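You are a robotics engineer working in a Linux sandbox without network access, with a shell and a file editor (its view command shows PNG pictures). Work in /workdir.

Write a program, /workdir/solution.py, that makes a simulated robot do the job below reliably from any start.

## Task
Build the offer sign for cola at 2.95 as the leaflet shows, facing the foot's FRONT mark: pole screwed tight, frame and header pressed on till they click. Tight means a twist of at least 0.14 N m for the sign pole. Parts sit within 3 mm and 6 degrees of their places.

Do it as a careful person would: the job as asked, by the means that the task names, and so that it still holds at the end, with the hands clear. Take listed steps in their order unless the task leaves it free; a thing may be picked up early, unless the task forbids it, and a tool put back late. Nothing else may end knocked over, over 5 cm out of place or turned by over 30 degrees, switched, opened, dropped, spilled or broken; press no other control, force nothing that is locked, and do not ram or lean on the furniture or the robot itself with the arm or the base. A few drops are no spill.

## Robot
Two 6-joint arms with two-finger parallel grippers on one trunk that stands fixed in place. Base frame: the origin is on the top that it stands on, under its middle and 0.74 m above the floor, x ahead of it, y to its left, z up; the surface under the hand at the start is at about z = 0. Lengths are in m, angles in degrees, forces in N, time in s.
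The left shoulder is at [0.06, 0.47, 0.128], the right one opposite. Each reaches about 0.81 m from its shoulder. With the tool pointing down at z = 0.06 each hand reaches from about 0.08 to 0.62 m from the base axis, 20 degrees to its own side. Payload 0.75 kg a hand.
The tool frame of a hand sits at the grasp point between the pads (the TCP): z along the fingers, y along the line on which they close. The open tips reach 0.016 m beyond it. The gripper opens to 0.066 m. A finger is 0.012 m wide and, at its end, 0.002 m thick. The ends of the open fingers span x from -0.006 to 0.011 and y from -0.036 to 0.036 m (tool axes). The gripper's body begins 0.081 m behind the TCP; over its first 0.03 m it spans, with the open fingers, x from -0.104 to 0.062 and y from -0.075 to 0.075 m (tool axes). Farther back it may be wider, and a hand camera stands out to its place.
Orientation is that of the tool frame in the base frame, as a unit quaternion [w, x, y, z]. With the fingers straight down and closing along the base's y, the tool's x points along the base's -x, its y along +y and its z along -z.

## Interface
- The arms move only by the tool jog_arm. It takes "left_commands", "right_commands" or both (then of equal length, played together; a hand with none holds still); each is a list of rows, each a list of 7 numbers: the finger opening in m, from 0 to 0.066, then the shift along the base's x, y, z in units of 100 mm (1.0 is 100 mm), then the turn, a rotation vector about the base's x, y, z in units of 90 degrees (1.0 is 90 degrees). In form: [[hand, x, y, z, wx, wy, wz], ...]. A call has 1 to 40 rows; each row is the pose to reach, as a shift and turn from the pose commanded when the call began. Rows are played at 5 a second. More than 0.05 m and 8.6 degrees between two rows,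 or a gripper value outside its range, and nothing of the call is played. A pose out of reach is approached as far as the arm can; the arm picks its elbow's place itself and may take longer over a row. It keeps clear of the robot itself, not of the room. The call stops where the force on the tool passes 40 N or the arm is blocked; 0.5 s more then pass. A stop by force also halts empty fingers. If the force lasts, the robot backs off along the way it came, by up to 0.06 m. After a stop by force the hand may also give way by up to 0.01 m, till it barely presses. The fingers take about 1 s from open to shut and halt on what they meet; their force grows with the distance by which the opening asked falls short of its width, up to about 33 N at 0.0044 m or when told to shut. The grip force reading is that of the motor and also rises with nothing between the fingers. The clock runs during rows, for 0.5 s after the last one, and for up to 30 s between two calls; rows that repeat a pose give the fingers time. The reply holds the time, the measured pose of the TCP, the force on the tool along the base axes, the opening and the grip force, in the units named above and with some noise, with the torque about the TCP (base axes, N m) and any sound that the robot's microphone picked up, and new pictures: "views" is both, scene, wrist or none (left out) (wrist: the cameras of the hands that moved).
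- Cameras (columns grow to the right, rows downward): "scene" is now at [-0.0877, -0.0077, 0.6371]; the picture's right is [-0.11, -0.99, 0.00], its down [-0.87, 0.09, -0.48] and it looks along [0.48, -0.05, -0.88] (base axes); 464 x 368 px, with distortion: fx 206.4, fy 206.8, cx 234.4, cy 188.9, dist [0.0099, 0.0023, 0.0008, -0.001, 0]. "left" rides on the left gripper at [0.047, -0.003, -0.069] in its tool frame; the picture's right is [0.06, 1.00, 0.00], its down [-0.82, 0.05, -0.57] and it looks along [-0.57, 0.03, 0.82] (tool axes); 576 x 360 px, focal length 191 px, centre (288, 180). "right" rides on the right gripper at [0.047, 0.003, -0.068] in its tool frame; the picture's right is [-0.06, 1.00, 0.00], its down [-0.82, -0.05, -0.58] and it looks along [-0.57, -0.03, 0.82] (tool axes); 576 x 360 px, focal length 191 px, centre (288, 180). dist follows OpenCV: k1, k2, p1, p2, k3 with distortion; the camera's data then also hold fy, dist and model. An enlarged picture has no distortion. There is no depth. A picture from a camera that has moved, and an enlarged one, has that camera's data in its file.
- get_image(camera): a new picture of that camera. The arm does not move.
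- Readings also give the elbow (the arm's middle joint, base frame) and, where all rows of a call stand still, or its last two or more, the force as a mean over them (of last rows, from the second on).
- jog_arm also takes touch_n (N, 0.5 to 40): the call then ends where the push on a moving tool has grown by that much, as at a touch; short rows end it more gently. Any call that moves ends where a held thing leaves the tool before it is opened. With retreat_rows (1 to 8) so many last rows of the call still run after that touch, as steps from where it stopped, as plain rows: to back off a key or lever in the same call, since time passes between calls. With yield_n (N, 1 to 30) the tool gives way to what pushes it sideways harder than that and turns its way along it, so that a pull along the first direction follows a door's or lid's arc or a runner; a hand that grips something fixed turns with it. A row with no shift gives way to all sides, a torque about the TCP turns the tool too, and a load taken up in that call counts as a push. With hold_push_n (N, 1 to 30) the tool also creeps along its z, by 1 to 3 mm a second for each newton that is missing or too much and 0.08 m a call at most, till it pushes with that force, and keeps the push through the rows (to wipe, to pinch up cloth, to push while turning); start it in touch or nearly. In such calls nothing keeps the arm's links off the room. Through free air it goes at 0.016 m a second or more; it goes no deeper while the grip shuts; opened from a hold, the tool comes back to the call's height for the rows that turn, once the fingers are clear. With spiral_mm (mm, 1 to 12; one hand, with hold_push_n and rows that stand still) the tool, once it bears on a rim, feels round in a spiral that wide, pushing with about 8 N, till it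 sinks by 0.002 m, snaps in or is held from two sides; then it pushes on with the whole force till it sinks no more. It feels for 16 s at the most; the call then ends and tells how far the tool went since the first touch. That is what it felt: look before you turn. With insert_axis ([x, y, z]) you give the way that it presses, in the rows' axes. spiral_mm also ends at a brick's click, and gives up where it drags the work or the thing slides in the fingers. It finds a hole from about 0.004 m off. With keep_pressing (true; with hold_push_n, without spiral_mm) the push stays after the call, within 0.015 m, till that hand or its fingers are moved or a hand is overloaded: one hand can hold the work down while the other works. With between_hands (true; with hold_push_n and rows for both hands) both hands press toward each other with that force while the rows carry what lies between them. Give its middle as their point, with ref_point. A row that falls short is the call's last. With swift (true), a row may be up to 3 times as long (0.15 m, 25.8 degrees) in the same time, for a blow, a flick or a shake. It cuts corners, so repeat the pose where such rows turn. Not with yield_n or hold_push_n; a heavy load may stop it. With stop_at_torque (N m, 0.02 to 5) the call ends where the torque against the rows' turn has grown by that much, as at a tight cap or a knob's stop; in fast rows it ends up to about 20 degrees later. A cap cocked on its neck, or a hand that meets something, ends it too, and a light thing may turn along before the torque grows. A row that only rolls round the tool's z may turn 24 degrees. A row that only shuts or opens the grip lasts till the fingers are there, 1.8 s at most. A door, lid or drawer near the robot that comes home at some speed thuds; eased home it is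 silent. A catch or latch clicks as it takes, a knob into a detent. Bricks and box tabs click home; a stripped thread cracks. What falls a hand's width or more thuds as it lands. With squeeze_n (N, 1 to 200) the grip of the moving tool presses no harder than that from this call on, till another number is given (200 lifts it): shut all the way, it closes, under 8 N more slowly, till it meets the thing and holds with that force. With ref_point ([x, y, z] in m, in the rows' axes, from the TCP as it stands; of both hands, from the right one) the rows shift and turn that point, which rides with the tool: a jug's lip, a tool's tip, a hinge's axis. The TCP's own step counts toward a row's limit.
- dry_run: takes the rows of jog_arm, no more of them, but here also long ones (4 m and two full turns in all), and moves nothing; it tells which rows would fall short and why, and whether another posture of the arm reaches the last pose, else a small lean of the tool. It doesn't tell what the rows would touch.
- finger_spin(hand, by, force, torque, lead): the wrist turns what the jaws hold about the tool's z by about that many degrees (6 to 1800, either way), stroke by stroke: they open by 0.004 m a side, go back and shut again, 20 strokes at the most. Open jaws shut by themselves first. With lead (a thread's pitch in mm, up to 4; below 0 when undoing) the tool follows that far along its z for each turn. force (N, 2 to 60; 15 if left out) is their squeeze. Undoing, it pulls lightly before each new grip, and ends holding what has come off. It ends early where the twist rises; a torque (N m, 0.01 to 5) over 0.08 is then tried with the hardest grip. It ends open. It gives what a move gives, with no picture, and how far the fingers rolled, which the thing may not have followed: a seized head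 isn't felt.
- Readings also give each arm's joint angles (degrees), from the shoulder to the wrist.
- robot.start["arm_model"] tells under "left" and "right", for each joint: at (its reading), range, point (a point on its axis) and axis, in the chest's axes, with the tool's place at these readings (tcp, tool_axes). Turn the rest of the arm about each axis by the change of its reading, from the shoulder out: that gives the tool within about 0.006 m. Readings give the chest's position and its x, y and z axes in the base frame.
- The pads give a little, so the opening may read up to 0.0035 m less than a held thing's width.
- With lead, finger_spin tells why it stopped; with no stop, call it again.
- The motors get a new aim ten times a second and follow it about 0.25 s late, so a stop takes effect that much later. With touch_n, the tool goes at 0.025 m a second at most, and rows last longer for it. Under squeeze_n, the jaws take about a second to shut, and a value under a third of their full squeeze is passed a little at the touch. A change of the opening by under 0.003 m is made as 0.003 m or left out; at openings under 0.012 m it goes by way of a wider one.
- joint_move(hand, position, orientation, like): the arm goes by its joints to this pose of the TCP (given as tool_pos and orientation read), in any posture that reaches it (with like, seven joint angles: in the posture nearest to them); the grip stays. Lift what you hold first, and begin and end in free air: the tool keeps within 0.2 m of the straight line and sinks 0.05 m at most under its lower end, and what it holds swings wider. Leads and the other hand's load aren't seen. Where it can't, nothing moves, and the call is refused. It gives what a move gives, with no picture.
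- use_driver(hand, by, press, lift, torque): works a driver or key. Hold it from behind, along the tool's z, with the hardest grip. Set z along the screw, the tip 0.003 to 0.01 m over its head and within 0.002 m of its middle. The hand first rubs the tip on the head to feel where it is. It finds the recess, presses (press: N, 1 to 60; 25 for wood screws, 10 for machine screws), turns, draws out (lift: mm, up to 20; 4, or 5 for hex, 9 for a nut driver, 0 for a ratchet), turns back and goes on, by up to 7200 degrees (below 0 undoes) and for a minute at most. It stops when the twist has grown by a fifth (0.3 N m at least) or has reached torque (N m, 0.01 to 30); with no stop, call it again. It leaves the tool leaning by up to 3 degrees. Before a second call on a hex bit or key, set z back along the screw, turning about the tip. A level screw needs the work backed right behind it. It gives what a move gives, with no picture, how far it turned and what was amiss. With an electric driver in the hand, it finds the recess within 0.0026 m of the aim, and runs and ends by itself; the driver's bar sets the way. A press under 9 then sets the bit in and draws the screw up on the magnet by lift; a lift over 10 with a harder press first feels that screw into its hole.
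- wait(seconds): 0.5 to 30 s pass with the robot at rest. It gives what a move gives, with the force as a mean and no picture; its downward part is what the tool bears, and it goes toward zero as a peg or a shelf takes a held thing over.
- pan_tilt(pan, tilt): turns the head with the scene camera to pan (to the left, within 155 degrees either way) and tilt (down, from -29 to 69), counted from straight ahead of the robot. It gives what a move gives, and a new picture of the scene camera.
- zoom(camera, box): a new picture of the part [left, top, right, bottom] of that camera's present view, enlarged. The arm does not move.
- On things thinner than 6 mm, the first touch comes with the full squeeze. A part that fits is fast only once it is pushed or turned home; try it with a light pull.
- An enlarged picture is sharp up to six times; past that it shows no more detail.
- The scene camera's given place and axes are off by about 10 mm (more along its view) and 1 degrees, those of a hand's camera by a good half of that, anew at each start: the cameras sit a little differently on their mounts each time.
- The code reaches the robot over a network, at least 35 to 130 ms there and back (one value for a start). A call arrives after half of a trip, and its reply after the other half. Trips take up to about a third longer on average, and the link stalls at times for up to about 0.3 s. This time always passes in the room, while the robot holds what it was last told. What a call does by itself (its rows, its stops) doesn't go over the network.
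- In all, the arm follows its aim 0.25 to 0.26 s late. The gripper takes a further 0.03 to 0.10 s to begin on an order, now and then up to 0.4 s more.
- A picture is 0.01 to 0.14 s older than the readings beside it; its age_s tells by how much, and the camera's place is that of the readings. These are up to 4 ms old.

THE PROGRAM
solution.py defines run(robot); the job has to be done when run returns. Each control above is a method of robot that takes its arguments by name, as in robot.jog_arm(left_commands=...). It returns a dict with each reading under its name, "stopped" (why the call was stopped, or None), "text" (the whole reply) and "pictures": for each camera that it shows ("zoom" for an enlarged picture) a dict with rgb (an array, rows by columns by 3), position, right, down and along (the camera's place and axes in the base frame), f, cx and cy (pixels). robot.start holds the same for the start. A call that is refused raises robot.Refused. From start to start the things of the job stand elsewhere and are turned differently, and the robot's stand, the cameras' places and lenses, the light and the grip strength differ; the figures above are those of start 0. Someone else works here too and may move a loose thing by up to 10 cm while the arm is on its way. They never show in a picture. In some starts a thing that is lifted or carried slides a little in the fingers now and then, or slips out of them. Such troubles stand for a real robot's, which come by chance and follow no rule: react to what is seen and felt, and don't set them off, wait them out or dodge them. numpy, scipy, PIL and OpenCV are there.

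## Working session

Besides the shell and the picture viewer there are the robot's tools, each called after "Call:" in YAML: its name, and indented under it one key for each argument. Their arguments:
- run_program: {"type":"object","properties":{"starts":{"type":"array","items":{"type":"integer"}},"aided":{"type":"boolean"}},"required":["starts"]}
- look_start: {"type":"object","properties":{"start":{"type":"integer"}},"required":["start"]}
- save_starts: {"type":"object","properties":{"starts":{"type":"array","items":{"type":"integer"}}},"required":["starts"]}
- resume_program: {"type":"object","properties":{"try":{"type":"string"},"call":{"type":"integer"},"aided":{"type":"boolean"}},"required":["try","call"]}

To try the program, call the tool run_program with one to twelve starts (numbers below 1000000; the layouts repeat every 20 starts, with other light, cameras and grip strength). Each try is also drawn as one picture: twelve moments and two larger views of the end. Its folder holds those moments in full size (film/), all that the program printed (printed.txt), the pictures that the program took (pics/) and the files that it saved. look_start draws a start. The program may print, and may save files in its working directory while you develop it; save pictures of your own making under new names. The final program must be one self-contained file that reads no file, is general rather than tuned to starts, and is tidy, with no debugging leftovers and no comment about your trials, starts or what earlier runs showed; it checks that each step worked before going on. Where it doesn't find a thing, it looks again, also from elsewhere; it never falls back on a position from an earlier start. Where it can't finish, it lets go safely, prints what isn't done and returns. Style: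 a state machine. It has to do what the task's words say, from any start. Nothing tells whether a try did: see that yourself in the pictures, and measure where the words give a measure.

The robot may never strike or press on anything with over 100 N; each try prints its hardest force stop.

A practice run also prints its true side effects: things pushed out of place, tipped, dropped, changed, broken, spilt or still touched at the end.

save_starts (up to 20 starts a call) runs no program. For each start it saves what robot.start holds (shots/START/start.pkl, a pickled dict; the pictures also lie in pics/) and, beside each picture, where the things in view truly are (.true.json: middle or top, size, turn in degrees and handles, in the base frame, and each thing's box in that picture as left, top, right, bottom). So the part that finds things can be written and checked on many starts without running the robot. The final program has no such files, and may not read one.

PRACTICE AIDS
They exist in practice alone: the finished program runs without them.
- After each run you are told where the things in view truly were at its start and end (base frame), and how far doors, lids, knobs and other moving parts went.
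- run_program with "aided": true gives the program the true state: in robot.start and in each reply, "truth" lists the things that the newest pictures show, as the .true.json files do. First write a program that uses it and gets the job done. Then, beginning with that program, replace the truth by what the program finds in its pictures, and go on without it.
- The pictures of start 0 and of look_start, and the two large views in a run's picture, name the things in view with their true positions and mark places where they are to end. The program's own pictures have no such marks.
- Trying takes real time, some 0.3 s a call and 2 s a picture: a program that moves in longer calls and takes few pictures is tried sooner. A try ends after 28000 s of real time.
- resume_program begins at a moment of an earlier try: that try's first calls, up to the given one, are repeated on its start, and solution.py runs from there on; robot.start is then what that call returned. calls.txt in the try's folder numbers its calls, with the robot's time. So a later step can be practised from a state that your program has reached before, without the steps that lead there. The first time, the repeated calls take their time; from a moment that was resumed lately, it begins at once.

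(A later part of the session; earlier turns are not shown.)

```bash
cd /workdir && ls src dev && wc -l src/*.py && df -h . | tail -1 && cat dev/mk.py
```

```text
dev:
base.py
bench.py
dbg.py
dshort.sh
dsum.sh
e1.py
e2.py
e3.py
e4.py
e5.py
e6.py
ed.py
err_005_start0.pkl
err_005_start11.pkl
err_005_start3.pkl
fits.py
found_0.pkl
found_1.pkl
found_10.pkl
found_11.pkl
found_12.pkl
found_13.pkl
found_14.pkl
found_15.pkl
found_16.pkl
found_17.pkl
found_18.pkl
found_19.pkl
found_2.pkl
found_3.pkl
found_4.pkl
found_5.pkl
found_6.pkl
found_7.pkl
found_8.pkl
found_9.pkl
g1.py
g10.py
g11.py
g2.py
g3.py
g4.py
g5.py
g6.py
g7.py
g8.py
g9.py
geo.py
k1.py
k2.py
kin0.py
lib.py
log.sh
mk.py
mont.py
off.py
p1.py
p2.py
p3.py
p4.py
p5.py
p6.py
p7.py
p8.py
p9.py
q1.py
qstat.py
rum.py
s1.py
src_v1
src_v10
src_v11
src_v2
src_v3
src_v4
src_v5
src_v6
src_v7
src_v8
src_v9
sum.py
sv
sv.py
svsum.py
t_chg.py
t_drag.py
t_fall.py
t_head.py
t_head2.py
t_lying.py
t_plan.py
t_pole.py
t_refit.py
t_retry.py
t_rum.py
t_stat.py
t_stat2.py
t_survey.py
t_tint.py
t_x.py
tmp_rect.pkl
vis0.py
vis1.py
x_creep.py
x_deaf.py
x_drop.py
x_fing.py
x_over.py
x_straddle.py
x_sync.py

src:
a_geom.py
b_shapes.py
c_vision.py
d_arm.py
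e_world.py
f_space.py
g_cell.py
h_fallen.py
i_survey.py
j_plan.py
k_job.py
   102 src/a_geom.py
   229 src/b_shapes.py
   230 src/c_vision.py
    45 src/d_arm.py
   110 src/e_world.py
   120 src/f_space.py
   338 src/g_cell.py
   142 src/h_fallen.py
   285 src/i_survey.py
   289 src/j_plan.py
   445 src/k_job.py
  2335 total
/dev/vda        252G   28G   54G  35% /
"""mk.py [state.pkl] [extra.py] [state:part to stop at]: builds solution.py from src with the harness"""
import sys,glob,pickle,base64,zlib
s=''.join(open(f).read() for f in sorted(glob.glob('/workdir/src/[a-y]_*.py')))
if 'final' not in sys.argv:
    s+=open('/workdir/dev/dbg.py').read()
    for a in sys.argv[1:]:
        if a.endswith('.pkl'):
            raw=open(a,'rb').read(); s+='BLOB=%r\n'%base64.b64encode(zlib.compress(raw)).decode(); print('resume at call',pickle.loads(raw)['calls'])
        elif a.endswith('.py'): s+=open(a).read()
        else: s+='STOP=%r\n'%(tuple(a.split(':')),)
open('/workdir/solution.py','w').write(s); compile(s,'solution.py','exec')
```

```bash
cd /workdir && cat src/i_survey.py src/h_fallen.py
```

```text
# ---------------------------------------------------------------- finding things on the table

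AREA = np.array([(x, y, 0) for x in (0.02, 0.55) for y in (-0.5, 0.47)])
HAND_LOOKOUTS = ((230, 180, 270, 20), (200, 180, 240, 0), (300, 180, 260, 60), (280, 300, 270, 20))
WIDE_PLACES = ((-40, 55), (40, 55))
NARROW_PLACES = ((-52, 0), (0, 0), (52, 0), (-30, -55), (30, -55))
FALLEN = spread(3, 3, 2, 3, 3, 3)
SEATED = spread(1.5, 1, 3, 3, 3, 5)

# How a thing looks from afar: the ways it can rest, the step of the headings to try, its colour
# (as shares of the table's; None where only its contours show), and its area in m^2.
Looks = namedtuple("Looks", "rests step colour area")
LOOKS = {
    "foot": Looks([np.eye(3)], 180, lambda r, g, b: (r < 0.5) & (b < 0.5) & (r < 1.3 * b), 0.016),
    "holder": Looks([np.eye(3)], 45, lambda r, g, b: (r > 1.45 * b) & (g > 1.1 * b) & (g < 2.2 * b), 0.018),
    "frame": Looks([np.eye(3), rx(98.4), rx(-97.8)], 180, lambda r, g, b: (r > 1.8 * g) & (g < 1.5 * b), 0.012),
    "header": Looks([np.eye(3), rx(90), rx(180)], 180, lambda r, g, b: (g > 2 * b) & (r > 2 * b), 0.006),
    "pole": Looks([np.eye(3), ry(94.6)], 30, None, 0.003),
}


def pale(r, g, b):
    return np.maximum(r, g) < 1.4 * b


def resting(shape, R):
    """The pose in which a shape, so turned, rests on the table round the origin."""
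    points = shape.ridges(2 * MM)[0] @ R.T
    middle = (points.min(0) + points.max(0)) / 2
    return pose([-middle[0], -middle[1], -min(points[:, 2].min(), 0) if R[2, 2] > 0.99 else -points[:, 2].min()], R)


def patches(view, looks):
    """The patches of a view with about a thing's colour and size: their middles and headings, the likeliest first."""
    if looks.colour:
        found = looks.colour(*np.moveaxis(view.image / np.median(view.image[view.mask > 0], axis=0), 2, 0))
    else:
        grey, known = view.image.mean(2), view.mask.astype(np.float32)
        ground = cv2.GaussianBlur(grey * known, (0, 0), 3) / (cv2.GaussianBlur(known, (0, 0), 3) + 1e-6)
        busy = cv2.GaussianBlur(np.abs(grey - ground) * known, (0, 0), 1.5) > 0.022 * np.median(grey)
        disc = cv2.getStructuringElement(cv2.MORPH_ELLIPSE, (9, 9))
        closed = cv2.morphologyEx(busy * view.mask, cv2.MORPH_CLOSE, disc[2:-2, 2:-2])
        found = cv2.morphologyEx(closed, cv2.MORPH_OPEN, disc) > 0
    count, labels = cv2.connectedComponents(cv2.morphologyEx(found * view.mask, cv2.MORPH_CLOSE, np.ones((3, 3))))
    result = []
    for label_ in range(1, count):
        points = view.ground(np.argwhere(labels == label_)[:, ::-1], 0.015)
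        middle, sight = points.mean(0), points.mean(0) - view.T[:3, 3]
        share = len(points) * (sight @ view.T[:3, 2]) ** 3 / (view.f ** 2 * abs(sight[2])) / looks.area
        in_reach = min(np.linalg.norm(middle - SHOULDER[hand]) for hand in HANDS) < 0.7 and middle[0] > -0.08
        if 0.2 < share < 3 and in_reach:
            along = np.linalg.eigh(np.cov(points[:, :2].T))[1][:, 1]
            result.append((abs(np.log(share)), middle * [1, 1, 0], np.arctan2(along[1], along[0]) / DEG % 180 - 180))
    return [patch[1:] for patch in sorted(result, key=lambda patch: patch[0])]


def wide_tiles(view, holder):
    """How purple (above 0) or green (below) the two wide places of the holder look."""
    faces = [[(x + dx, y - 2, z) for dx in range(-28, 29, 8) for z in (55, 62, 69)] for x, y in WIDE_PLACES]
    uv = view.project(apply(holder, np.array(faces) * MM))[0].astype(np.float32)
    r, g, b = np.moveaxis(cv2.remap(view.image, uv, None, cv2.INTER_LINEAR, borderMode=cv2.BORDER_REPLICATE) + 1, 2, 0)
    return np.median(np.where(g > r, r - g, np.maximum(b - g, 0)) / (r + g + b), axis=1)


def evidence(view, name, fit):
    """How well a fitted pose explains the picture. The holder's way round shows in the colours of its wide tiles."""
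    return fit.quality + (2 * np.minimum(np.abs(wide_tiles(view, fit.T)), 0.1).sum() if name == "holder" else 0)


# One way that a thing may lie: the pose that a view shows, and the pose on a parent, with its spread, to start from.
Option = namedtuple("Option", "score found view parent T sigma")
score = operator.attrgetter("score")


class Survey:
    """Finds things anew, wherever they lie. Of a part that may have fallen it keeps the last known place."""

    def __init__(self, cell):
        self.cell, self.world, self.fallen, self.slots = cell, cell.world, {}, {}
        self.before, self.changes, self.tried, self.failures = None, None, [], 0

    def clear_sight(self):
        """Parks the arms. Tells whether the scene camera is exposed well enough to be of use."""
        for hand in HANDS:
            self.cell.park(hand)
        return 25 < np.median(self.cell.lens["scene"]["rgb"]) < 235

    def remember(self, name):
        """Keeps a picture of the table from before a part is lifted."""
        if name not in self.fallen and self.clear_sight():
            self.before = self.cell.picture("scene", AREA, 1), apply(self.world.place(name), SHAPES[name].corners)
            self.failures = 0

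    def lookouts(self):
        """Takes up one point of view after the other and gives its camera."""
        if self.clear_sight():
            yield "scene"
            for pan in () if self.before else (25, -25, 0):
                self.cell.turn_head(pan)
                yield "scene"
        for hand, side in zip(HANDS, (1, -1)):
            if not self.world.carried(hand):
                self.cell.grip(hand, 0.066)
                for x, y, z, tilt in HAND_LOOKOUTS:
                    self.cell.travel(hand, at(x, side * y, z, ry(-tilt) @ DOWN))
                    yield hand
                self.cell.park(hand)

    def find(self, name):
        if name in self.fallen:
            return self.find_fallen(name)
        special = {"leaflet": self.find_leaflet, "tiles": self.read_tiles}
        search = special.get(name, lambda camera: self.find_part(camera, name))
        return any(search(camera) for camera in self.lookouts())

    def find_leaflet(self, camera):
        view = self.cell.view(camera, self.cell.picture(camera, np.vstack([AREA, AREA + [0.2, 0, 0.3]]), 0), "leaflet")
        design = SHAPES["leaflet"].prints[0]
        best = np.array([450, 0, -90])
        for reach, count in (((250, 450, 30), 30000), ((20, 20, 8), 2000), ((6, 6, 3), 2000)):
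            tries = best + RANDOM.uniform(-1, 1, (count, 3)) * reach
            scores = np.concatenate([view.likeness(design, [at(x, y, 0, rz(yaw)) for x, y, yaw in part])
                                     for part in np.split(tries, count // 2000)])
            best = tries[scores.argmax()]
        if scores.max() > 0.6:
            T = at(*best[:2], 0, rz(best[2]))
            self.world.put("leaflet", SHAPES["leaflet"], None, T, spread(10, 10, 1, 1, 1, 2))
        return scores.max() > 0.6

    def overview(self, camera, name):
        """A view of the whole work area in which the robot and the other known things are left out."""
        view = self.cell.view(camera, self.cell.picture(camera, AREA, 0), name, alone=True)
        arms = [solid for hand in HANDS if hand != camera for solid in self.cell.arm(hand)]
        for T, boxes in self.cell.solids(without=[name]) + arms:
            for box in boxes + np.array([-4, 4]) * MM:
                corners = apply(T, list(itertools.product(*box)))
                if view.project(corners)[1].min() > 0.05:
                    view.cover(corners)
        return view

    def find_part(self, camera, name):
        return self.examine(camera, name, patches(self.overview(camera, name), LOOKS[name])[:4])

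    def spots(self, name):
        """Where a fallen part may be (middle, reach), the likeliest first."""
        size, seat, last = SHAPES[name].size, SEATS[name], self.fallen[name]
        changed = self.changes.spots() if self.changes else []
        seated = apply(self.world.place(seat.parent) @ seat.T, SHAPES[name].corners.mean(0))
        spots = [(middle, 0.02 + abs(radius - size / 2)) for middle, radius in changed if radius > 0.3 * size]
        spots += [(last * [1, 1, 0], 0.08), (seated, 0.04)]
        spots += [(self.world.place(thing)[:3, 3], 0.11) for thing in ("foot", "holder")]
        return sorted(spots, key=lambda spot: spot[1] + np.linalg.norm((spot[0] - last)[:2]) / 4)

    def find_fallen(self, name):
        """Searches each spot with the scene camera, unless that has just misled, and then with each hand's camera.

        After a search in vain, the next one also allows for a part that is too faint to show as a change.
        """
        cell, self.changes = self.cell, None
        if self.clear_sight():
            if self.before and self.failures % 2 == 0:
                self.changes = Changes(cell.view("scene", cell.picture("scene", AREA, 1), name), *self.before)
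            if len(self.tried) % 2 == 0 and self.rummage("scene", name, self.spots(name)):
                return True
        for middle, reach in self.spots(name):
            left = unit(np.cross(Z, middle - cell.nominal["scene"][:3, 3]))
            for hand, side in list(zip(HANDS, (left, -left)))[::1 if middle[1] > 0 else -1]:
                cell.park(OTHER[hand])
                camera = look_out(cell, hand, middle, [unit(side + Z)], 1000 * SHAPES[name].size + 110)
                if camera == hand and self.rummage(hand, name, [(middle, reach)]):
                    return True
        self.failures += 1
        return False

    def lose(self, name):
        """Forgets where a part is, but for its last known place and those where it was sought in vain."""
        middle = apply(self.world.place(name), SHAPES[name].corners.mean(0))
        self.tried = self.tried + [middle] if name in self.fallen else []
        self.fallen.setdefault(name, middle)
        del self.world.things[name]

    def confirm(self, camera, name):
        """Takes a closer look at a loose thing, with an open mind as to which way round it is."""
        if name in self.fallen:
            return self.rummage(camera, name, [(apply(self.world.place(name), SHAPES[name].corners.mean(0)), 0.02)])
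        bases = [self.world.place(name) @ inv(resting(SHAPES[name], R)) for R in LOOKS[name].rests]
        T = max(bases, key=lambda T: T[2, 2])
        return self.examine(camera, name, [(T[:3, 3] * [1, 1, 0], yaw_of(T))])

    def option(self, camera, name, view, parent, T, sigma, former):
        """Fits a thing to a view from a pose on a parent. Its former way round counts for a little more."""
        world, shape = self.world, SHAPES[name]
        world.put(name, shape, parent, T, sigma)
        fit = locate([view], shape, world.place(name), world.expect(name, camera, self.cell.nominal[camera])[1])
        loose = former is not None and former.parent is None
        as_before = loose and np.linalg.norm(offset(fit.T, former.reference)[3:]) < 30 * DEG
        return Option(evidence(view, name, fit) + 0.08 * as_before, fit.T, view, parent, T, sigma)

    def adopt(self, camera, name, options, least, former):
        """Takes the best of the options if it is good enough; else the thing stays as it was."""
        best = max(options, key=score, default=None)
        if best is None or best.score < least:
            self.world.things.pop(name, None)
            self.world.things.update({name: former} if former else {})
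            return False
        self.world.put(name, SHAPES[name], best.parent, best.T, best.sigma)
        return self.cell.absorb(camera, name, [best.view], 0)

    def examine(self, camera, name, places):
        """Tries each way that a thing can rest on the table at each place (middle, heading)."""
        cell, shape, looks, former = self.cell, SHAPES[name], LOOKS[name], self.world.things.get(name)
        sigma = spread(0.1 * shape.size / MM, 0.1 * shape.size / MM, 0.3, 0.3, 0.3, min(0.4 * looks.step, 12))
        options = []
        for middle, heading in places:
            picture = cell.picture(camera, middle[None] + [0, 0, 0.02], shape.size / 2 + 0.035)
            if picture is None:
                continue
            view = cell.view(camera, picture, name, alone=True)
            for R in looks.rests:
                for yaw in [0] if name in ("pole", "header") and abs(R[2, 2]) > 0.99 else range(0, 360, looks.step):
                    guess = pose(middle, rz(heading + yaw)) @ resting(shape, R)
                    option = self.option(camera, name, view, None, guess, sigma, former)
                    T = option.found @ inv(resting(shape, R))
                    options.append(option._replace(T=pose([*T[:2, 3], 0], rz(yaw_of(T))) @ resting(shape, R)))
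            if max(map(score, options)) > 0.8:
                break
        return self.adopt(camera, name, options, LEAST_QUALITY.get(name, 0.5) + 0.05, former)

    def ways(self, camera, name, picture, middle, reach, former):
        """How a fallen part may lie by one picture: round a spot, as last seen, in its seat and in its slot."""
        cell, world, shape = self.cell, self.world, SHAPES[name]
        world.things.pop(name, None)
        for thing in [thing for thing in LOOKS if thing in world.things and world.things[thing].parent is None]:
            world.doubt(thing, spread(1, 1, 0, 0, 0, 1))
            cell.absorb(camera, thing, [cell.view(camera, picture, thing)], LEAST_QUALITY.get(thing, 0.5))
        ground = Ground(shape, cell.solids())
        colour = name in LOOKS and LOOKS[name].colour or pale
        search = Rummage(cell.view(camera, picture, name), ground, colour, self.changes)

        def option(T, parent=None):
            result = self.option(camera, name, search.view, parent, T, SEATED if parent else FALLEN, former)
            poses = (at(z=2) @ result.found)[None]
            (shown,), (right,) = search.support(poses)
            tried = [np.linalg.norm(ground.middles(poses) - place) < 0.015 for place in self.tried]
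            breadth = 1 if former else search.breadth(poses)[0]
            weight = min(1, shown / (0.2 if parent else 0.6)) * min(1, right / 0.7) * breadth
            return result._replace(score=result.score * weight - 0.08 * sum(tried))

        best = max(map(option, search.guesses(middle, reach) + ([former.reference] if former else [])), key=score)
        homes = [(SEATS[name].T, SEATS[name].parent)]
        if name in TILES:
            best = max(best, option(search.flattened(best.found)), key=score)
            homes.append((self.slots[name], "holder"))
        return [best, *map(option, ground.flipped(best.found)), *itertools.starmap(option, homes)]

    def rummage(self, camera, name, spots):
        """Looks for a fallen part round each spot (middle, reach)."""
        former, least, options = self.world.things.get(name), LEAST_QUALITY.get(name, 0.5), []
        for middle, reach in spots:
            picture = self.cell.picture(camera, middle[None], reach + 0.6 * SHAPES[name].size)
            if picture is not None and max(map(score, options), default=0) < least + 0.3:
                options += self.ways(camera, name, picture, middle, reach, former)
        return self.adopt(camera, name, options, least + (0 if former else 0.1), former)

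    def read_tiles(self, camera):
        """Tells which tile stands in which place of the holder."""
        cell, world = self.cell, self.world
        if not self.confirm(camera, "holder"):
            return False
        holder = world.place("holder")
        picture = cell.picture(camera, apply(holder, SHAPES["holder"].corners * [1, 1, 3.5]), 0.01)
        view, shifts = cell.view(camera, picture, "holder"), list(itertools.product(range(-4, 5), range(-8, 9)))
        tries = [[holder @ at(x + dx, y, 10 + dz) for dx, dz in shifts] for x, y in NARROW_PLACES]
        scores = np.array([[view.likeness(SHAPES[name].prints[0], poses).max() for poses in tries] for name in NUMBERS])
        order = max(itertools.permutations(range(5)), key=lambda order: scores[range(5), order].sum())
        purple = wide_tiles(view, holder)
        if scores[range(5), order].min() < 0.6 or np.ptp(purple) < 0.05:
            return False
        places = [WIDE_PLACES[purple.argmax()], WIDE_PLACES[purple.argmin()], *(NARROW_PLACES[i] for i in order)]
        for name, (x, y) in zip(TILES, places):
            self.slots[name] = at(x, y, 10)
            world.put(name, SHAPES[name], "holder", self.slots[name], spread(0.5, 0.3, 0.3, 1, 0.5, 0.5))
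        return True


# ---------------------------------------------------------------- how a fallen part can lie

FACES_DOWN = np.array([rx(0), rx(90), rx(180), rx(-90), ry(90), ry(-90)])


class Changes:
    """Where a view differs from a picture that was taken before a part was lifted from between these corners."""

    def __init__(self, view, before, corners):
        earlier = View(before, view.T).image
        exposure = np.median((view.image + 1) / (earlier + 1), axis=(0, 1))
        size = np.linalg.norm(cv2.GaussianBlur(view.image - exposure * earlier, (0, 0), 1), axis=2)
        self.view, self.map = view.explain(), cv2.dilate(np.uint8(size > 3 * np.median(size) + 3), np.ones((3, 3)))
        cv2.fillConvexPoly(self.map, cv2.convexHull(view.project(corners)[0].astype(np.int32)), 1)

    def spots(self):
        """The middle and the radius of each patch of the table that has changed."""
        count, labels = cv2.connectedComponents(cv2.morphologyEx(self.map, cv2.MORPH_OPEN, np.ones((6, 6))))
        found = [self.view.ground(np.argwhere(labels == i)[:, ::-1], 0.015) for i in range(1, count)]
        spots = [((points.min(0) + points.max(0)) / 2, np.ptp(points, axis=0).max() / 2) for points in found]
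        return [(middle, radius) for middle, radius in spots if -0.35 < middle[0] < 0.65 and abs(middle[1]) < 0.55]

    def allow(self, points):
        """At which of these points something new may be: where it has changed, or out of sight."""
        uv, depth = self.view.project(points)
        return (self.map[self.view.pixels(uv)] > 0) | ~self.view.shows(uv, depth)


class Ground:
    """How a shape comes to rest on the table and on what stands there, by a map of their heights."""

    def __init__(self, shape, solids):
        self.shape, self.points = shape, skin(shape.hull, max(shape.size / 15, 0.007))
        self.centre, self.thin = self.points.mean(0), np.ptp(self.points[:, 1]) < 5 * MM
        self.heights = np.zeros((1000, 1000), np.float32)
        for corners in (apply(T, list(itertools.product(*box))) for T, boxes in solids for box in boxes):
            if corners[:, 2].min() < 0.04:
                outline = cv2.convexHull(self.cells(corners[:, :2]))
                layer = cv2.fillConvexPoly(0 * self.heights, outline, corners[:, 2].max())
                core = cv2.erode(layer, np.ones((5, 5)))
                self.heights = np.maximum(self.heights, core if core.any() else layer)

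    @staticmethod
    def cells(xy):
        return np.clip(500 * xy + 500.5, 0, 999).astype(np.int32)

    def drop(self, xy, R):
        """How high the shape's centre stays when it is let down at these places, so turned."""
        turned = (np.float32(R).reshape(-1, 3) @ np.float32(self.points - self.centre).T).reshape(len(R), 3, -1)
        cells = self.cells(turned[:, :2] + np.float32(xy)[..., None])
        return (self.heights.take(1000 * cells[:, 1] + cells[:, 0]) - turned[:, 2]).max(1)

    def settle(self, xy, R, angles):
        """The poses that the shape reaches from there by tipping, in steps of these angles, while its centre sinks."""
        z = self.drop(xy, R)
        for angle, axis, side in itertools.product(angles, range(3), (1, -1)):
            tipped = R @ turn(axis, side * angle * DEG)
            height = self.drop(xy, tipped)
            sinks = height < z - 0.01 * MM * angle
            R, z = np.where(sinks[:, None, None], tipped, R), np.where(sinks, height, z)
        poses = np.tile(np.eye(4), (len(R), 1, 1))
        poses[:, :3, :3], poses[:, :3, 3] = R, np.c_[xy, z] - R @ self.centre
        return poses

    def middles(self, poses):
        return apply(poses, [self.centre])[:, 0]

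    def flipped(self, T):
        """The resting poses that take up about the same room as this one."""
        poses = T @ np.array(self.shape.flips())
        return poses if self.thin else self.settle(self.middles(poses)[:, :2], poses[:, :3, :3], (12, 6, 3, 1.5, 0.7))

    def scatter(self, middle, reach, count):
        """Resting poses round a place: half of them tumbled, half set on a face. A round shape keeps its y level."""
        heading, slope, roll, *xy = RANDOM.uniform(-1, 1, (5, count))
        xy, R = middle[:2] + reach * np.transpose(xy), turn(2, np.pi * heading)
        tumbled = turn(1, np.arccos(slope)) @ turn(2, np.pi * roll * (len(self.shape.lo) > 0))
        return np.vstack([self.settle(xy, R @ tumbled, (24, 24, 24, 12, 6, 3, 1.5)),
                          self.settle(xy, R @ RANDOM.choice(FACES_DOWN, count), (3,))])

    def vary(self, poses, shift):
        """Resting poses about this far from the given ones."""
        steps = RANDOM.normal(0, shift, (len(poses), 5))
        R = rot(steps[:, 2:] * [0.5, 0.5, 1.5] / self.shape.size) @ poses[:, :3, :3]
        return self.settle(self.middles(poses)[:, :2] + 0.7 * steps[:, :2], R, (6, 6, 6, 3, 1.5, 0.7))


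class Rummage:
    """The search of one view for a fallen part, by its outline, its colour and what has changed on the table."""

    def __init__(self, view, ground, colour, changes):
        self.view, self.ground, self.shape, self.changes = view.explain(), ground, ground.shape, changes
        self.coloured = colour(*np.moveaxis(view.image + 1, 2, 0))
        samples = ground.points[np.linspace(0, len(ground.points) - 1, 48).astype(int)]
        self.inside = ground.centre + 0.8 * (samples - ground.centre)

    def support(self, poses):
        """For each pose, the share of the part that shows, and how much of that has its colour and is new."""
        points = apply(poses, self.inside)
        uv, depth = self.view.project(points)
        shown = self.view.shows(uv, depth)
        right = self.coloured[self.view.pixels(uv)] & (self.changes.allow(points) if self.changes else True)
        return shown.mean(1), (shown & right).sum(1) / (shown.sum(1) + 1)

    def breadth(self, poses):
        """Less than 1 where a tile is seen nearly edge on, for then any line would pass for it."""
        facing = np.abs((unit(self.ground.middles(poses) - self.view.T[:3, 3]) * poses[:, :3, 1]).sum(1))
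        return np.minimum(facing / 0.25 + (not self.ground.thin), 1)

    def flattened(self, T):
        """The pose of a tile that lies on the bare table where this one shows."""
        tip = Rotation.align_vectors([Z], [np.copysign(1, T[2, 1]) * T[:3, 1]])[0].as_matrix()
        middle = self.view.ground(self.view.project(self.ground.middles(T[None]))[0], 2 * MM)[0]
        return pose(middle, tip @ T[:3, :3]) @ pose(-self.ground.centre)

    def agreement(self, poses, blur):
        """How well the picture shows the part at each of many poses, within a blur in metres."""
        view, depth = self.view, np.median(self.view.project(poses[:, :3, 3])[1])
        maps = view.edge_maps(self.shape.tint, int(np.clip(0.6 * blur * view.f / depth, 1, 15)))
        eyes = np.einsum("nij,ni->nj", poses[:, :3, :3], view.T[:3, 3] - poses[:, :3, 3])
        aspects, scores = np.round(3 * unit(eyes - self.ground.centre)) @ [1, 7, 49], np.zeros(len(poses))
        for alike in (aspects == aspect for aspect in np.unique(aspects)):
            *edges, kind = self.shape.edges(eyes[alike].mean(0), self.shape.size / 20)
            uv, depth, normal, length = view.trace(poses[alike], *(a[kind == OUTLINE] for a in edges))
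            shown = length * view.shows(uv, depth)
            matched = maps[(sector(normal), *view.pixels(uv))] * shown
            scores[alike] = matched.sum(1) / ((0.6 * shown + 0.4 * length).sum(1) + 10)
        return scores * self.support(poses)[1] * self.breadth(poses)

    def guesses(self, middle, reach, keep=6):
        """Distinct resting poses near a place that agree best with the picture."""
        poses = self.ground.scatter(middle, reach, int(np.clip(3e6 * reach ** 2, 6000, 30000)))
        for blur, parents in ((6 * MM, 300), (3 * MM, 100), (2 * MM, 30)):
            poses = poses[np.argsort(-self.agreement(poses, blur))[:parents]]
            poses = np.vstack([poses, self.ground.vary(poses[np.arange(3000) % parents], blur)])
        poses, found = poses[np.argsort(-self.agreement(poses, 1.5 * MM))], []
        while len(poses) and len(found) < keep:
            found.append(poses[0])
            poses = poses[np.linalg.norm(self.ground.middles(poses) - self.ground.middles(poses[:1]), axis=1) > 4 * MM]
        return found
```

```bash
cd /workdir && python3 dev/mk.py final && wc -l solution.py && python3 -m pyflakes solution.py 2>/dev/null; cp solution.py dev/final_A.py; cat src/k_job.py
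```

```text
2335 solution.py


# ---------------------------------------------------------------- the job

SETBACKS, REPEATS, CHOICES = 12, 5, 40
SEARCH = ((0, 0), (0, 0), (0, 1), (0, -1), (1, 0), (-1, 0))
GRIP_SLACK = spread(2.5, 0.3, 3, 0.6, 3, 0.6)
SLIDE = spread(1, 0.05, 1, 0.15, 2, 0.15)
NUDGE = spread(1, 1, 0, 0, 0, 0.7)
ALIGNED = spread(0.6, 0.5, 3, 0.7, 0.7, 0.5)
SNUG, TIGHT = 0.14, 0.24


class Job:
    """The state machine: each state is a method that gives the name of the next one.

    calibrate -> survey -> choose, which plans the next step for the part in turn:
        pick, drag or hand_over till the part is held as it goes on, then mount -> press,
        screw for the pole, and check; finish when every part has passed its check.
    A setback in any state leads to recover, and too many of them to give_up.
    """

    def __init__(self, robot):
        self.cell = Cell(robot)
        self.world, self.finder = self.cell.world, Survey(self.cell)
        self.todo, self.unknown = list(SEATS), ["leaflet", "foot", "holder", "frame", "header", "tiles", "pole"]
        self.step, self.watcher, self.setbacks, self.choices = None, "scene", [], 0
        self.amiss = False  # the part is on its seat, but perhaps not home
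        self.unread = False  # it is not known which way round the tile is

    def run(self, state="calibrate"):
        while state != "done":
            try:
                state = getattr(self, state)()
            except Exception as trouble:
                print(f"Setback in {state}: {trouble}.")
                self.setbacks.append(trouble)
                if state in ("give_up", "finish"):
                    state = {"give_up": "finish", "finish": "done"}[state]
                else:
                    state = "recover" if len(self.setbacks) < SETBACKS and self.repeats < REPEATS else "give_up"
        print("Not done: " + ", ".join(self.todo) + "." if self.todo else "The sign is built.")

    @property
    def part(self):
        return self.todo[0]

    @property
    def seat(self):
        return SEATS[self.part]

    @property
    def repeats(self):
        """How often the last setback has come up with this part."""
        return [*map(str, self.setbacks)].count(str(self.setbacks[-1]))

    # States

    def calibrate(self):
        """Has each hand's camera find its own fingertips, if need be at another opening."""
        for hand in HANDS:
            if not self.cell.find_fingers(hand):
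                self.cell.grip(hand, 0.05)
                self.cell.find_fingers(hand)
        return "survey"

    def survey(self):
        while self.unknown:
            if not self.finder.find(self.unknown[0]) and self.unknown[0] not in self.world.things:
                raise Trouble(f"no camera shows the {self.unknown[0]}")
            self.unknown.pop(0)
        return "choose"

    def choose(self):
        if not self.todo:
            return "finish"
        self.choices += 1
        if self.choices > CHOICES:
            return "give_up"
        if self.is_on() and self.part == "pole":
            return "screw"
        if self.is_on() and not self.amiss:
            return "check"
        self.step = Planner(self.cell, self.part).next_step(self.unread)
        if self.step.state in ("pick", "drag"):
            self.finder.remember(self.part)
        if self.step.state != "hand_over":
            self.cell.park(OTHER[self.step.hand])
        return self.step.state

    def pick(self):
        hand, stuck = self.step.hand, self.is_on() and self.seat.clicks
        if not self.reach_for_part():
            return "choose"
        self.take_hold(hand, self.step.grasp)
        if stuck:
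            self.step = self.step._replace(T=self.seat.T)
            return "press"
        self.amiss = self.cell.clicked = False
        self.cell.line(hand, at(z=55) @ self.world.place(hand))
        self.in_hand(hand)
        return "choose"

    def drag(self):
        cell, (_, hand, grasp, shift) = self.cell, self.step
        if not self.reach_for_part():
            return "choose"
        T = self.world.place(self.part) @ grasp.T
        cell.grip(hand, 0)
        cell.arrive(hand, T @ at(z=-16), T @ at(z=-45), spread(2, 2, 2, 2, 2, 2))
        cell.line(hand, T, 0.005)
        for share in (0, 0.1, 0.4, 0.7, 1):
            cell.push(hand, pose(share * shift[:3, 3]) @ at(z=-3) @ T, -10 * Z)
        cell.line(hand, at(z=3) @ shift @ T, 0.005)
        cell.line(hand, shift @ T @ at(z=-45))
        self.world.put(self.part, SHAPES[self.part], None, shift @ self.world.place(self.part), FALLEN)
        self.finder.fallen.pop(self.part, None)
        self.lose(self.part)
        return "survey"

    def hand_over(self):
        cell, world = self.cell, self.world
        _, taker, grasp, T = self.step
        giver = OTHER[taker]
        cell.park(taker)
        cell.travel(giver, T @ inv(world.relative(self.part)))
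        self.in_hand(giver)
        if self.part in TILES:
            tile = world.place(self.part)
            camera = look_out(cell, taker, apply(tile, 33 * MM * Z), [-tile[:3, 1]] + [tile[:3, 1]] * (not self.unread))
            self.see(camera, self.part)
            if self.unread and not cell.reads(camera, self.part):
                raise Trouble(f"the print of the {self.part} does not show")
            self.unread = False
            if np.abs(offset(world.place(self.part), tile)[3:]).max() > 25 * DEG:
                return "choose"
        cell.grip(taker, grasp.opening)
        cell.travel(taker, world.place(self.part) @ grasp.T @ at(z=-90))
        self.see(taker, self.part)
        self.take_hold(taker, grasp)
        self.let_go(giver)
        self.in_hand(taker)
        return "choose"

    def mount(self):
        cell, world, name, seat, hand = self.cell, self.world, self.part, self.seat, self.step.hand
        cell.travel(hand, self.over_seat(seat.entry + 45))
        self.post_watcher()
        world.doubt("foot", 5 * NUDGE)
        self.watch()
        self.come_over_seat(seat.entry + 32, (seat.berth, 0))
        for aside in SEARCH:
            self.line_up(aside)
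            T, cell.clicked = self.over_seat(0, aside), False
            cell.push(hand, at(z=max(seat.entry - 11, 0)) @ T, -6 * seat.clicks * Z)
            self.touched()
            if cell.clicked or self.has_entered() or self.clicks_in_on_release():
                return "press"
            cell.line(hand, at(z=seat.entry + 15) @ T)
        raise Trouble(f"the {name} does not enter its place")

    def press(self):
        """Takes the part to the bottom of its seat, presses it home (anew if it is amiss), squares it and lets go."""
        cell, world, name, seat, hand = self.cell, self.world, self.part, self.seat, self.step.hand
        T, square = self.over_seat(0), self.home() @ inv(world.relative(name))
        earlier, cell.clicked = cell.clicked, cell.clicked and not self.amiss
        if not cell.clicked:
            cell.line(hand, T, 0.005)
        for force in range(12, 48, 5) if seat.clicks else [3]:
            if not cell.clicked and cell.readings[hand + "_force"][2] < 35:
                cell.push(hand, T, -force * Z)
        cell.clicked |= earlier
        if seat.clicks and not cell.clicked:
            raise Trouble(f"the {name} does not click")
        world.put(name, SHAPES[name], seat.parent, self.step.T, spread(0.5, 0.5, 2, 0.5, 0.5, 1))
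        self.touched(3 if self.amiss else 1)
        self.amiss = False
        cell.line(hand, square, 0.005)
        self.let_go(hand)
        return "choose"

    def screw(self):
        """Turns the pole by its collar, stroke by stroke, till it is snug, and then slowly till it is tight."""
        cell, world = self.cell, self.world
        hand, first, last = screwing(cell)
        self.step, self.watcher = self.step._replace(hand=hand, T=at(z=18)), "scene"
        cell.park(OTHER[hand])
        cell.grip(hand, 0.056)
        cell.travel(hand, round_collar(hand, world.place("foot"), first) @ at(z=-90))
        self.see(hand, "foot")
        cell.line(hand, round_collar(hand, world.place("foot"), first) @ at(z=-20))
        turned, snug = 0, False
        while turned < 6 * 360:
            self.see(hand, "foot")
            T = round_collar(hand, world.place("foot"), first)
            cell.arrive(hand, T, T @ at(z=-20), spread(1, 1, 2, 1, 1, 10))
            if cell.grip(hand, 0, squeeze_n=200 if snug else 20) < 0.024:
                raise Missing("pole")
            stroke, pace, torque = (45, 1.5, TIGHT) if snug else (last - first, 12, SNUG)
            stopped = cell.roll(hand, stroke, pace, stop_at_torque=torque)
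            angle = cell.posture(hand)[5] / DEG - first
            cell.grip(hand, 0.056, squeeze_n=200)
            world.doubt("foot", 2 * NUDGE)
            if snug and stopped:
                world.put("pole", SHAPES["pole"], "foot", self.step.T, spread(0.1, 0.1, 2, 0.2, 0.2, 1))
                cell.line(hand, T @ at(z=-75))
                return "check"
            cell.roll(hand, -angle, 22)
            turned, snug = turned + max(angle, 45), stopped
        raise Trouble("the pole does not come tight")

    def check(self):
        self.post_watcher()
        self.watch()
        tolerance = spread(2.5, 2.5, 3 if self.cell.clicked else 2, 4, 4, 4)
        self.amiss = (np.abs(self.misplacement(self.home())) > tolerance).any()
        if self.amiss:
            raise Trouble(f"the {self.part} does not sit in its place")
        self.todo.pop(0)
        self.watcher, self.setbacks, self.choices, self.cell.clicked = "scene", [], 0, False
        return "choose"

    def recover(self):
        """Backs off, and notes what has to be looked for again."""
        cell, world, trouble = self.cell, self.world, self.setbacks[-1]
        self.watcher = "scene"
        for hand in sorted(HANDS, key=lambda hand: len(world.carried(hand))):
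            self.back_off(hand)
            if self.repeats > 1:
                world.distrust(hand)
                cell.command_anew(hand)
        if isinstance(trouble, Missing) and trouble.name in world.things:
            root = world.lineage(trouble.name)[-1]
            again = len(self.setbacks) > 1 and str(self.setbacks[-2]) == str(trouble)
            if root == "foot":
                self.touched(10)
            if root in HANDS:
                world.doubt(trouble.name, SLIP)
            elif trouble.name == self.part and (again or trouble.name in self.finder.fallen):
                self.lose(trouble.name)
            else:
                self.unknown.append(root)
        unseen = isinstance(trouble, Missing) and trouble.name == self.part
        return "start_over" if any(map(world.carried, HANDS)) and self.repeats % (2 if unseen else 4) == 0 else "survey"

    def start_over(self):
        """Sets down a part that gives trouble in the hand, to find and take it anew."""
        self.set_down(self.world.things[self.part].parent)
        self.lose(self.part)
        return "survey"

    def give_up(self):
        for hand in HANDS:
            self.back_off(hand)
            if self.world.carried(hand):
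                self.set_down(hand)
        return "finish"

    def finish(self):
        for hand in HANDS:
            self.cell.park(hand)
        return "done"

    # Taking and letting go

    def see(self, camera, *names):
        found = self.cell.sight(camera, names)
        for name in names:
            if name not in found:
                raise Missing(name)

    def reach_for_part(self):
        """Brings the hand over the part and looks at it closely. Tells whether it lies as was planned for."""
        cell, world, name = self.cell, self.world, self.part
        _, hand, grasp, _ = self.step
        planned, root = world.place(name), world.lineage(name)[-1]
        cell.grip(hand, grasp.opening)
        cell.travel(hand, planned @ grasp.T @ at(z=-90))
        if root != name:
            world.doubt(root, 5 * NUDGE)
            self.see(hand, root, name)
        elif not self.finder.confirm(hand, name):
            raise Missing(name)
        self.unread = name in TILES and root == name and not cell.reads(hand, name)
        return (np.abs(offset(world.place(name), planned)) < spread(30, 30, 30, 15, 15, 15)).all()

    def lose(self, name):
        """Notes that a part may have fallen. Should it turn up in its seat, it has yet to be pressed home."""
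        self.finder.lose(name)
        self.amiss = SEATS[name].clicks
        self.unknown.append(name)

    def feel(self, hand):
        """Checks that the part is still held; it may have slid in the fingers."""
        if not self.cell.holds(hand):
            raise Trouble(f"the {self.part} has left the hand")
        self.world.doubt(self.part, SLIDE)

    def in_hand(self, hand):
        self.feel(hand)
        self.cell.sight(hand, [self.part])

    def take_hold(self, hand, grasp):
        """Brings the fingers round the part, looking at it on the way, and shuts them."""
        cell, world, name = self.cell, self.world, self.part
        tolerance = spread(1.5, 1, 2, 1, 1.5, 1.5)
        cell.line(hand, world.place(name) @ grasp.T @ at(z=-45))
        cell.correct(hand, world.place(name) @ grasp.T @ at(z=-45), 0.5)
        for _ in range(4):
            if not cell.sight(hand, [name]) and world.things[name].parent not in HANDS:
                raise Missing(name)
            T = world.place(name) @ grasp.T
            if cell.is_at(hand, T @ at(z=-16), 1.3 * tolerance):
                break
            cell.arrive(hand, T @ at(z=-16), T @ at(z=-45), tolerance)
        if grasp.opening > grasp.width:
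            cell.line(hand, T, 0.005)
        else:
            self.straddle(hand, T)
        cell.grasp[hand] = grasp
        aside = offset(inv(world.place(hand)) @ T, np.eye(4)) * [1, 0, 1, 0, 1, 0]
        cell.grip(hand, 0)
        if not cell.holds(hand):
            raise Missing(name)
        world.put(name, SHAPES[name], hand, moved(np.eye(4), aside) @ inv(grasp.T), GRIP_SLACK)
        self.finder.fallen.pop(name, None)

    def straddle(self, hand, T):
        """Gets the fingers round a lying tile as wide as they open: one pushes it, the other comes down past it."""
        down = self.world.place(self.part)[:3, 1] * np.sign(self.world.place(self.part)[:3, 1] @ T[:3, 2])
        tip = pose(apply(T, np.array([2, 33, 16]) * MM), np.c_[np.cross(T[:3, 1], down), T[:3, 1], down])
        for aside, depth, lean in ((5, -12, 8), (5, 0, 8), (-4, 0, 8), (-8, 1, -1)):
            self.cell.line(hand, tip @ at(0, aside, depth, rx(lean)) @ inv(tip) @ T, 0.002)

    def let_go(self, hand):
        """Opens the fingers and draws them back till they are clear."""
        cell = self.cell
        cell.grip(hand, cell.grasp[hand].width + 0.02)
        near, far = (self.world.place(hand) @ at(z=-back) for back in (45, 72))
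        tight = cell.space(hand).clearance(joints_for(hand, near))[0] < 0.01
        cell.line(hand, far if tight and ease(joints_for(hand, far)) > 0 else near)

    def back_off(self, hand):
        """Parks a hand, with its load if that is still held and comes along freely."""
        cell, world = self.cell, self.world
        if world.carried(hand) and cell.holds(hand) and not cell.clicked:
            with contextlib.suppress(Stopped):
                return cell.withdraw(hand)
            if cell.holds(hand):
                self.unknown.append("foot")
        for name in world.carried(hand):
            self.lose(name)
        if cell.opening[hand] == 0:
            cell.grip(hand, cell.width(hand) + 0.02, squeeze_n=200)
        cell.withdraw(hand)

    def set_down(self, hand):
        T = free_place(self.cell, hand)
        self.cell.travel(hand, at(z=60) @ T)
        self.cell.line(hand, T, 0.005)
        self.world.hand_to(self.part, None, GRIP_SLACK)
        self.let_go(hand)

    # Bringing a part to its seat

    def post_watcher(self):
        """Has the other hand look at the seat from the side."""
        if self.watcher == "scene":
            T, hand = self.world.place(self.seat.parent) @ self.step.T, self.step.hand
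            across = self.world.place(hand)[:3, 1] if self.part == "pole" else T[:3, 1]
            self.watcher = look_out(self.cell, OTHER[hand], apply(T, self.seat.entry * MM * Z), [across, -across])

    def watch(self):
        """Looks at the part and at what it goes on, from the working hand and from the side."""
        world, seat, hand = self.world, self.seat, self.step.hand
        if world.carried(hand):
            self.feel(hand)
        names = [*reversed(world.lineage(seat.parent)), self.part]
        box = (-seat.reach, seat.reach), (-10, 10), (seat.entry - 10, seat.entry + 20)
        zone = np.array(list(itertools.product(*box))) * MM
        missing = [seat.parent, self.part]
        for camera in dict.fromkeys((hand, self.watcher, "scene")):
            if missing or camera == self.watcher:
                found = self.cell.sight(camera, names, apply(world.place(seat.parent) @ self.step.T, zone))
                missing = [name for name in missing if name not in found or (name in TILES and camera == hand)]
        if missing:
            raise Missing(missing[0])

    def touched(self, hardness=1):
        """The foot may have shifted, and the frame turned on the pole."""
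        self.world.doubt("foot", NUDGE)
        if "frame" in self.world.riders("foot"):
            self.world.doubt("frame", hardness * spread(0, 0, 0, 0, 0, 0.7))

    def is_on(self):
        return self.world.things[self.part].parent == self.seat.parent

    def home(self):
        """Where the part belongs. The header goes by the foot, so that it brings the frame square."""
        if self.part == "header":
            return self.world.place("foot") @ SEATS["frame"].T @ self.step.T
        return self.world.place(self.seat.parent) @ self.step.T

    def misplacement(self, T):
        """How far the part is from a pose, in the axes of that pose."""
        return offset(inv(T) @ self.world.place(self.part), np.eye(4))

    def has_entered(self):
        self.watch()
        error = self.misplacement(self.world.place(self.seat.parent) @ self.step.T)
        return error[2] < (self.seat.entry - 5) * MM and np.abs(error[:2]).max() < 3 * MM

    def clicks_in_on_release(self):
        """Takes the push off a part that stands on the rim of its seat; that stir may still let it slip home."""
        self.cell.line(self.step.hand, self.world.place(self.step.hand), 0.005)
        self.amiss = self.cell.clicked
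        return self.cell.clicked

    def over_seat(self, height, aside=(0, 0)):
        """The tool's pose at which the held part is so many millimetres over its place and aside."""
        world = self.world
        return world.place(self.seat.parent) @ at(*aside, height) @ self.step.T @ inv(world.relative(self.part))

    def come_over_seat(self, height, aside=(0, 0)):
        cell, hand = self.cell, self.step.hand
        if rate(cell, hand, [self.over_seat(0)], cell.width(hand), cell.solids()) == np.inf:
            raise Trouble(f"the {self.part} cannot be put in as it is held")
        way = self.over_seat(min(height + 23, self.seat.entry + 45), (self.seat.berth, 0))
        cell.arrive(hand, self.over_seat(height, aside), way, ALIGNED, self.world.relative(self.part))

    def line_up(self, aside):
        """Brings the part just over its place, till the cameras agree that it is there."""
        height = self.seat.entry + 7
        self.come_over_seat(height, aside)
        for _ in range(4):
            self.watch()
            T = self.over_seat(height, aside)
            near = self.cell.is_at(self.step.hand, T, 3 * ALIGNED, self.world.relative(self.part))
            self.come_over_seat(height, aside)
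            if near:
                break


def run(robot):
    Job(robot).run()
```

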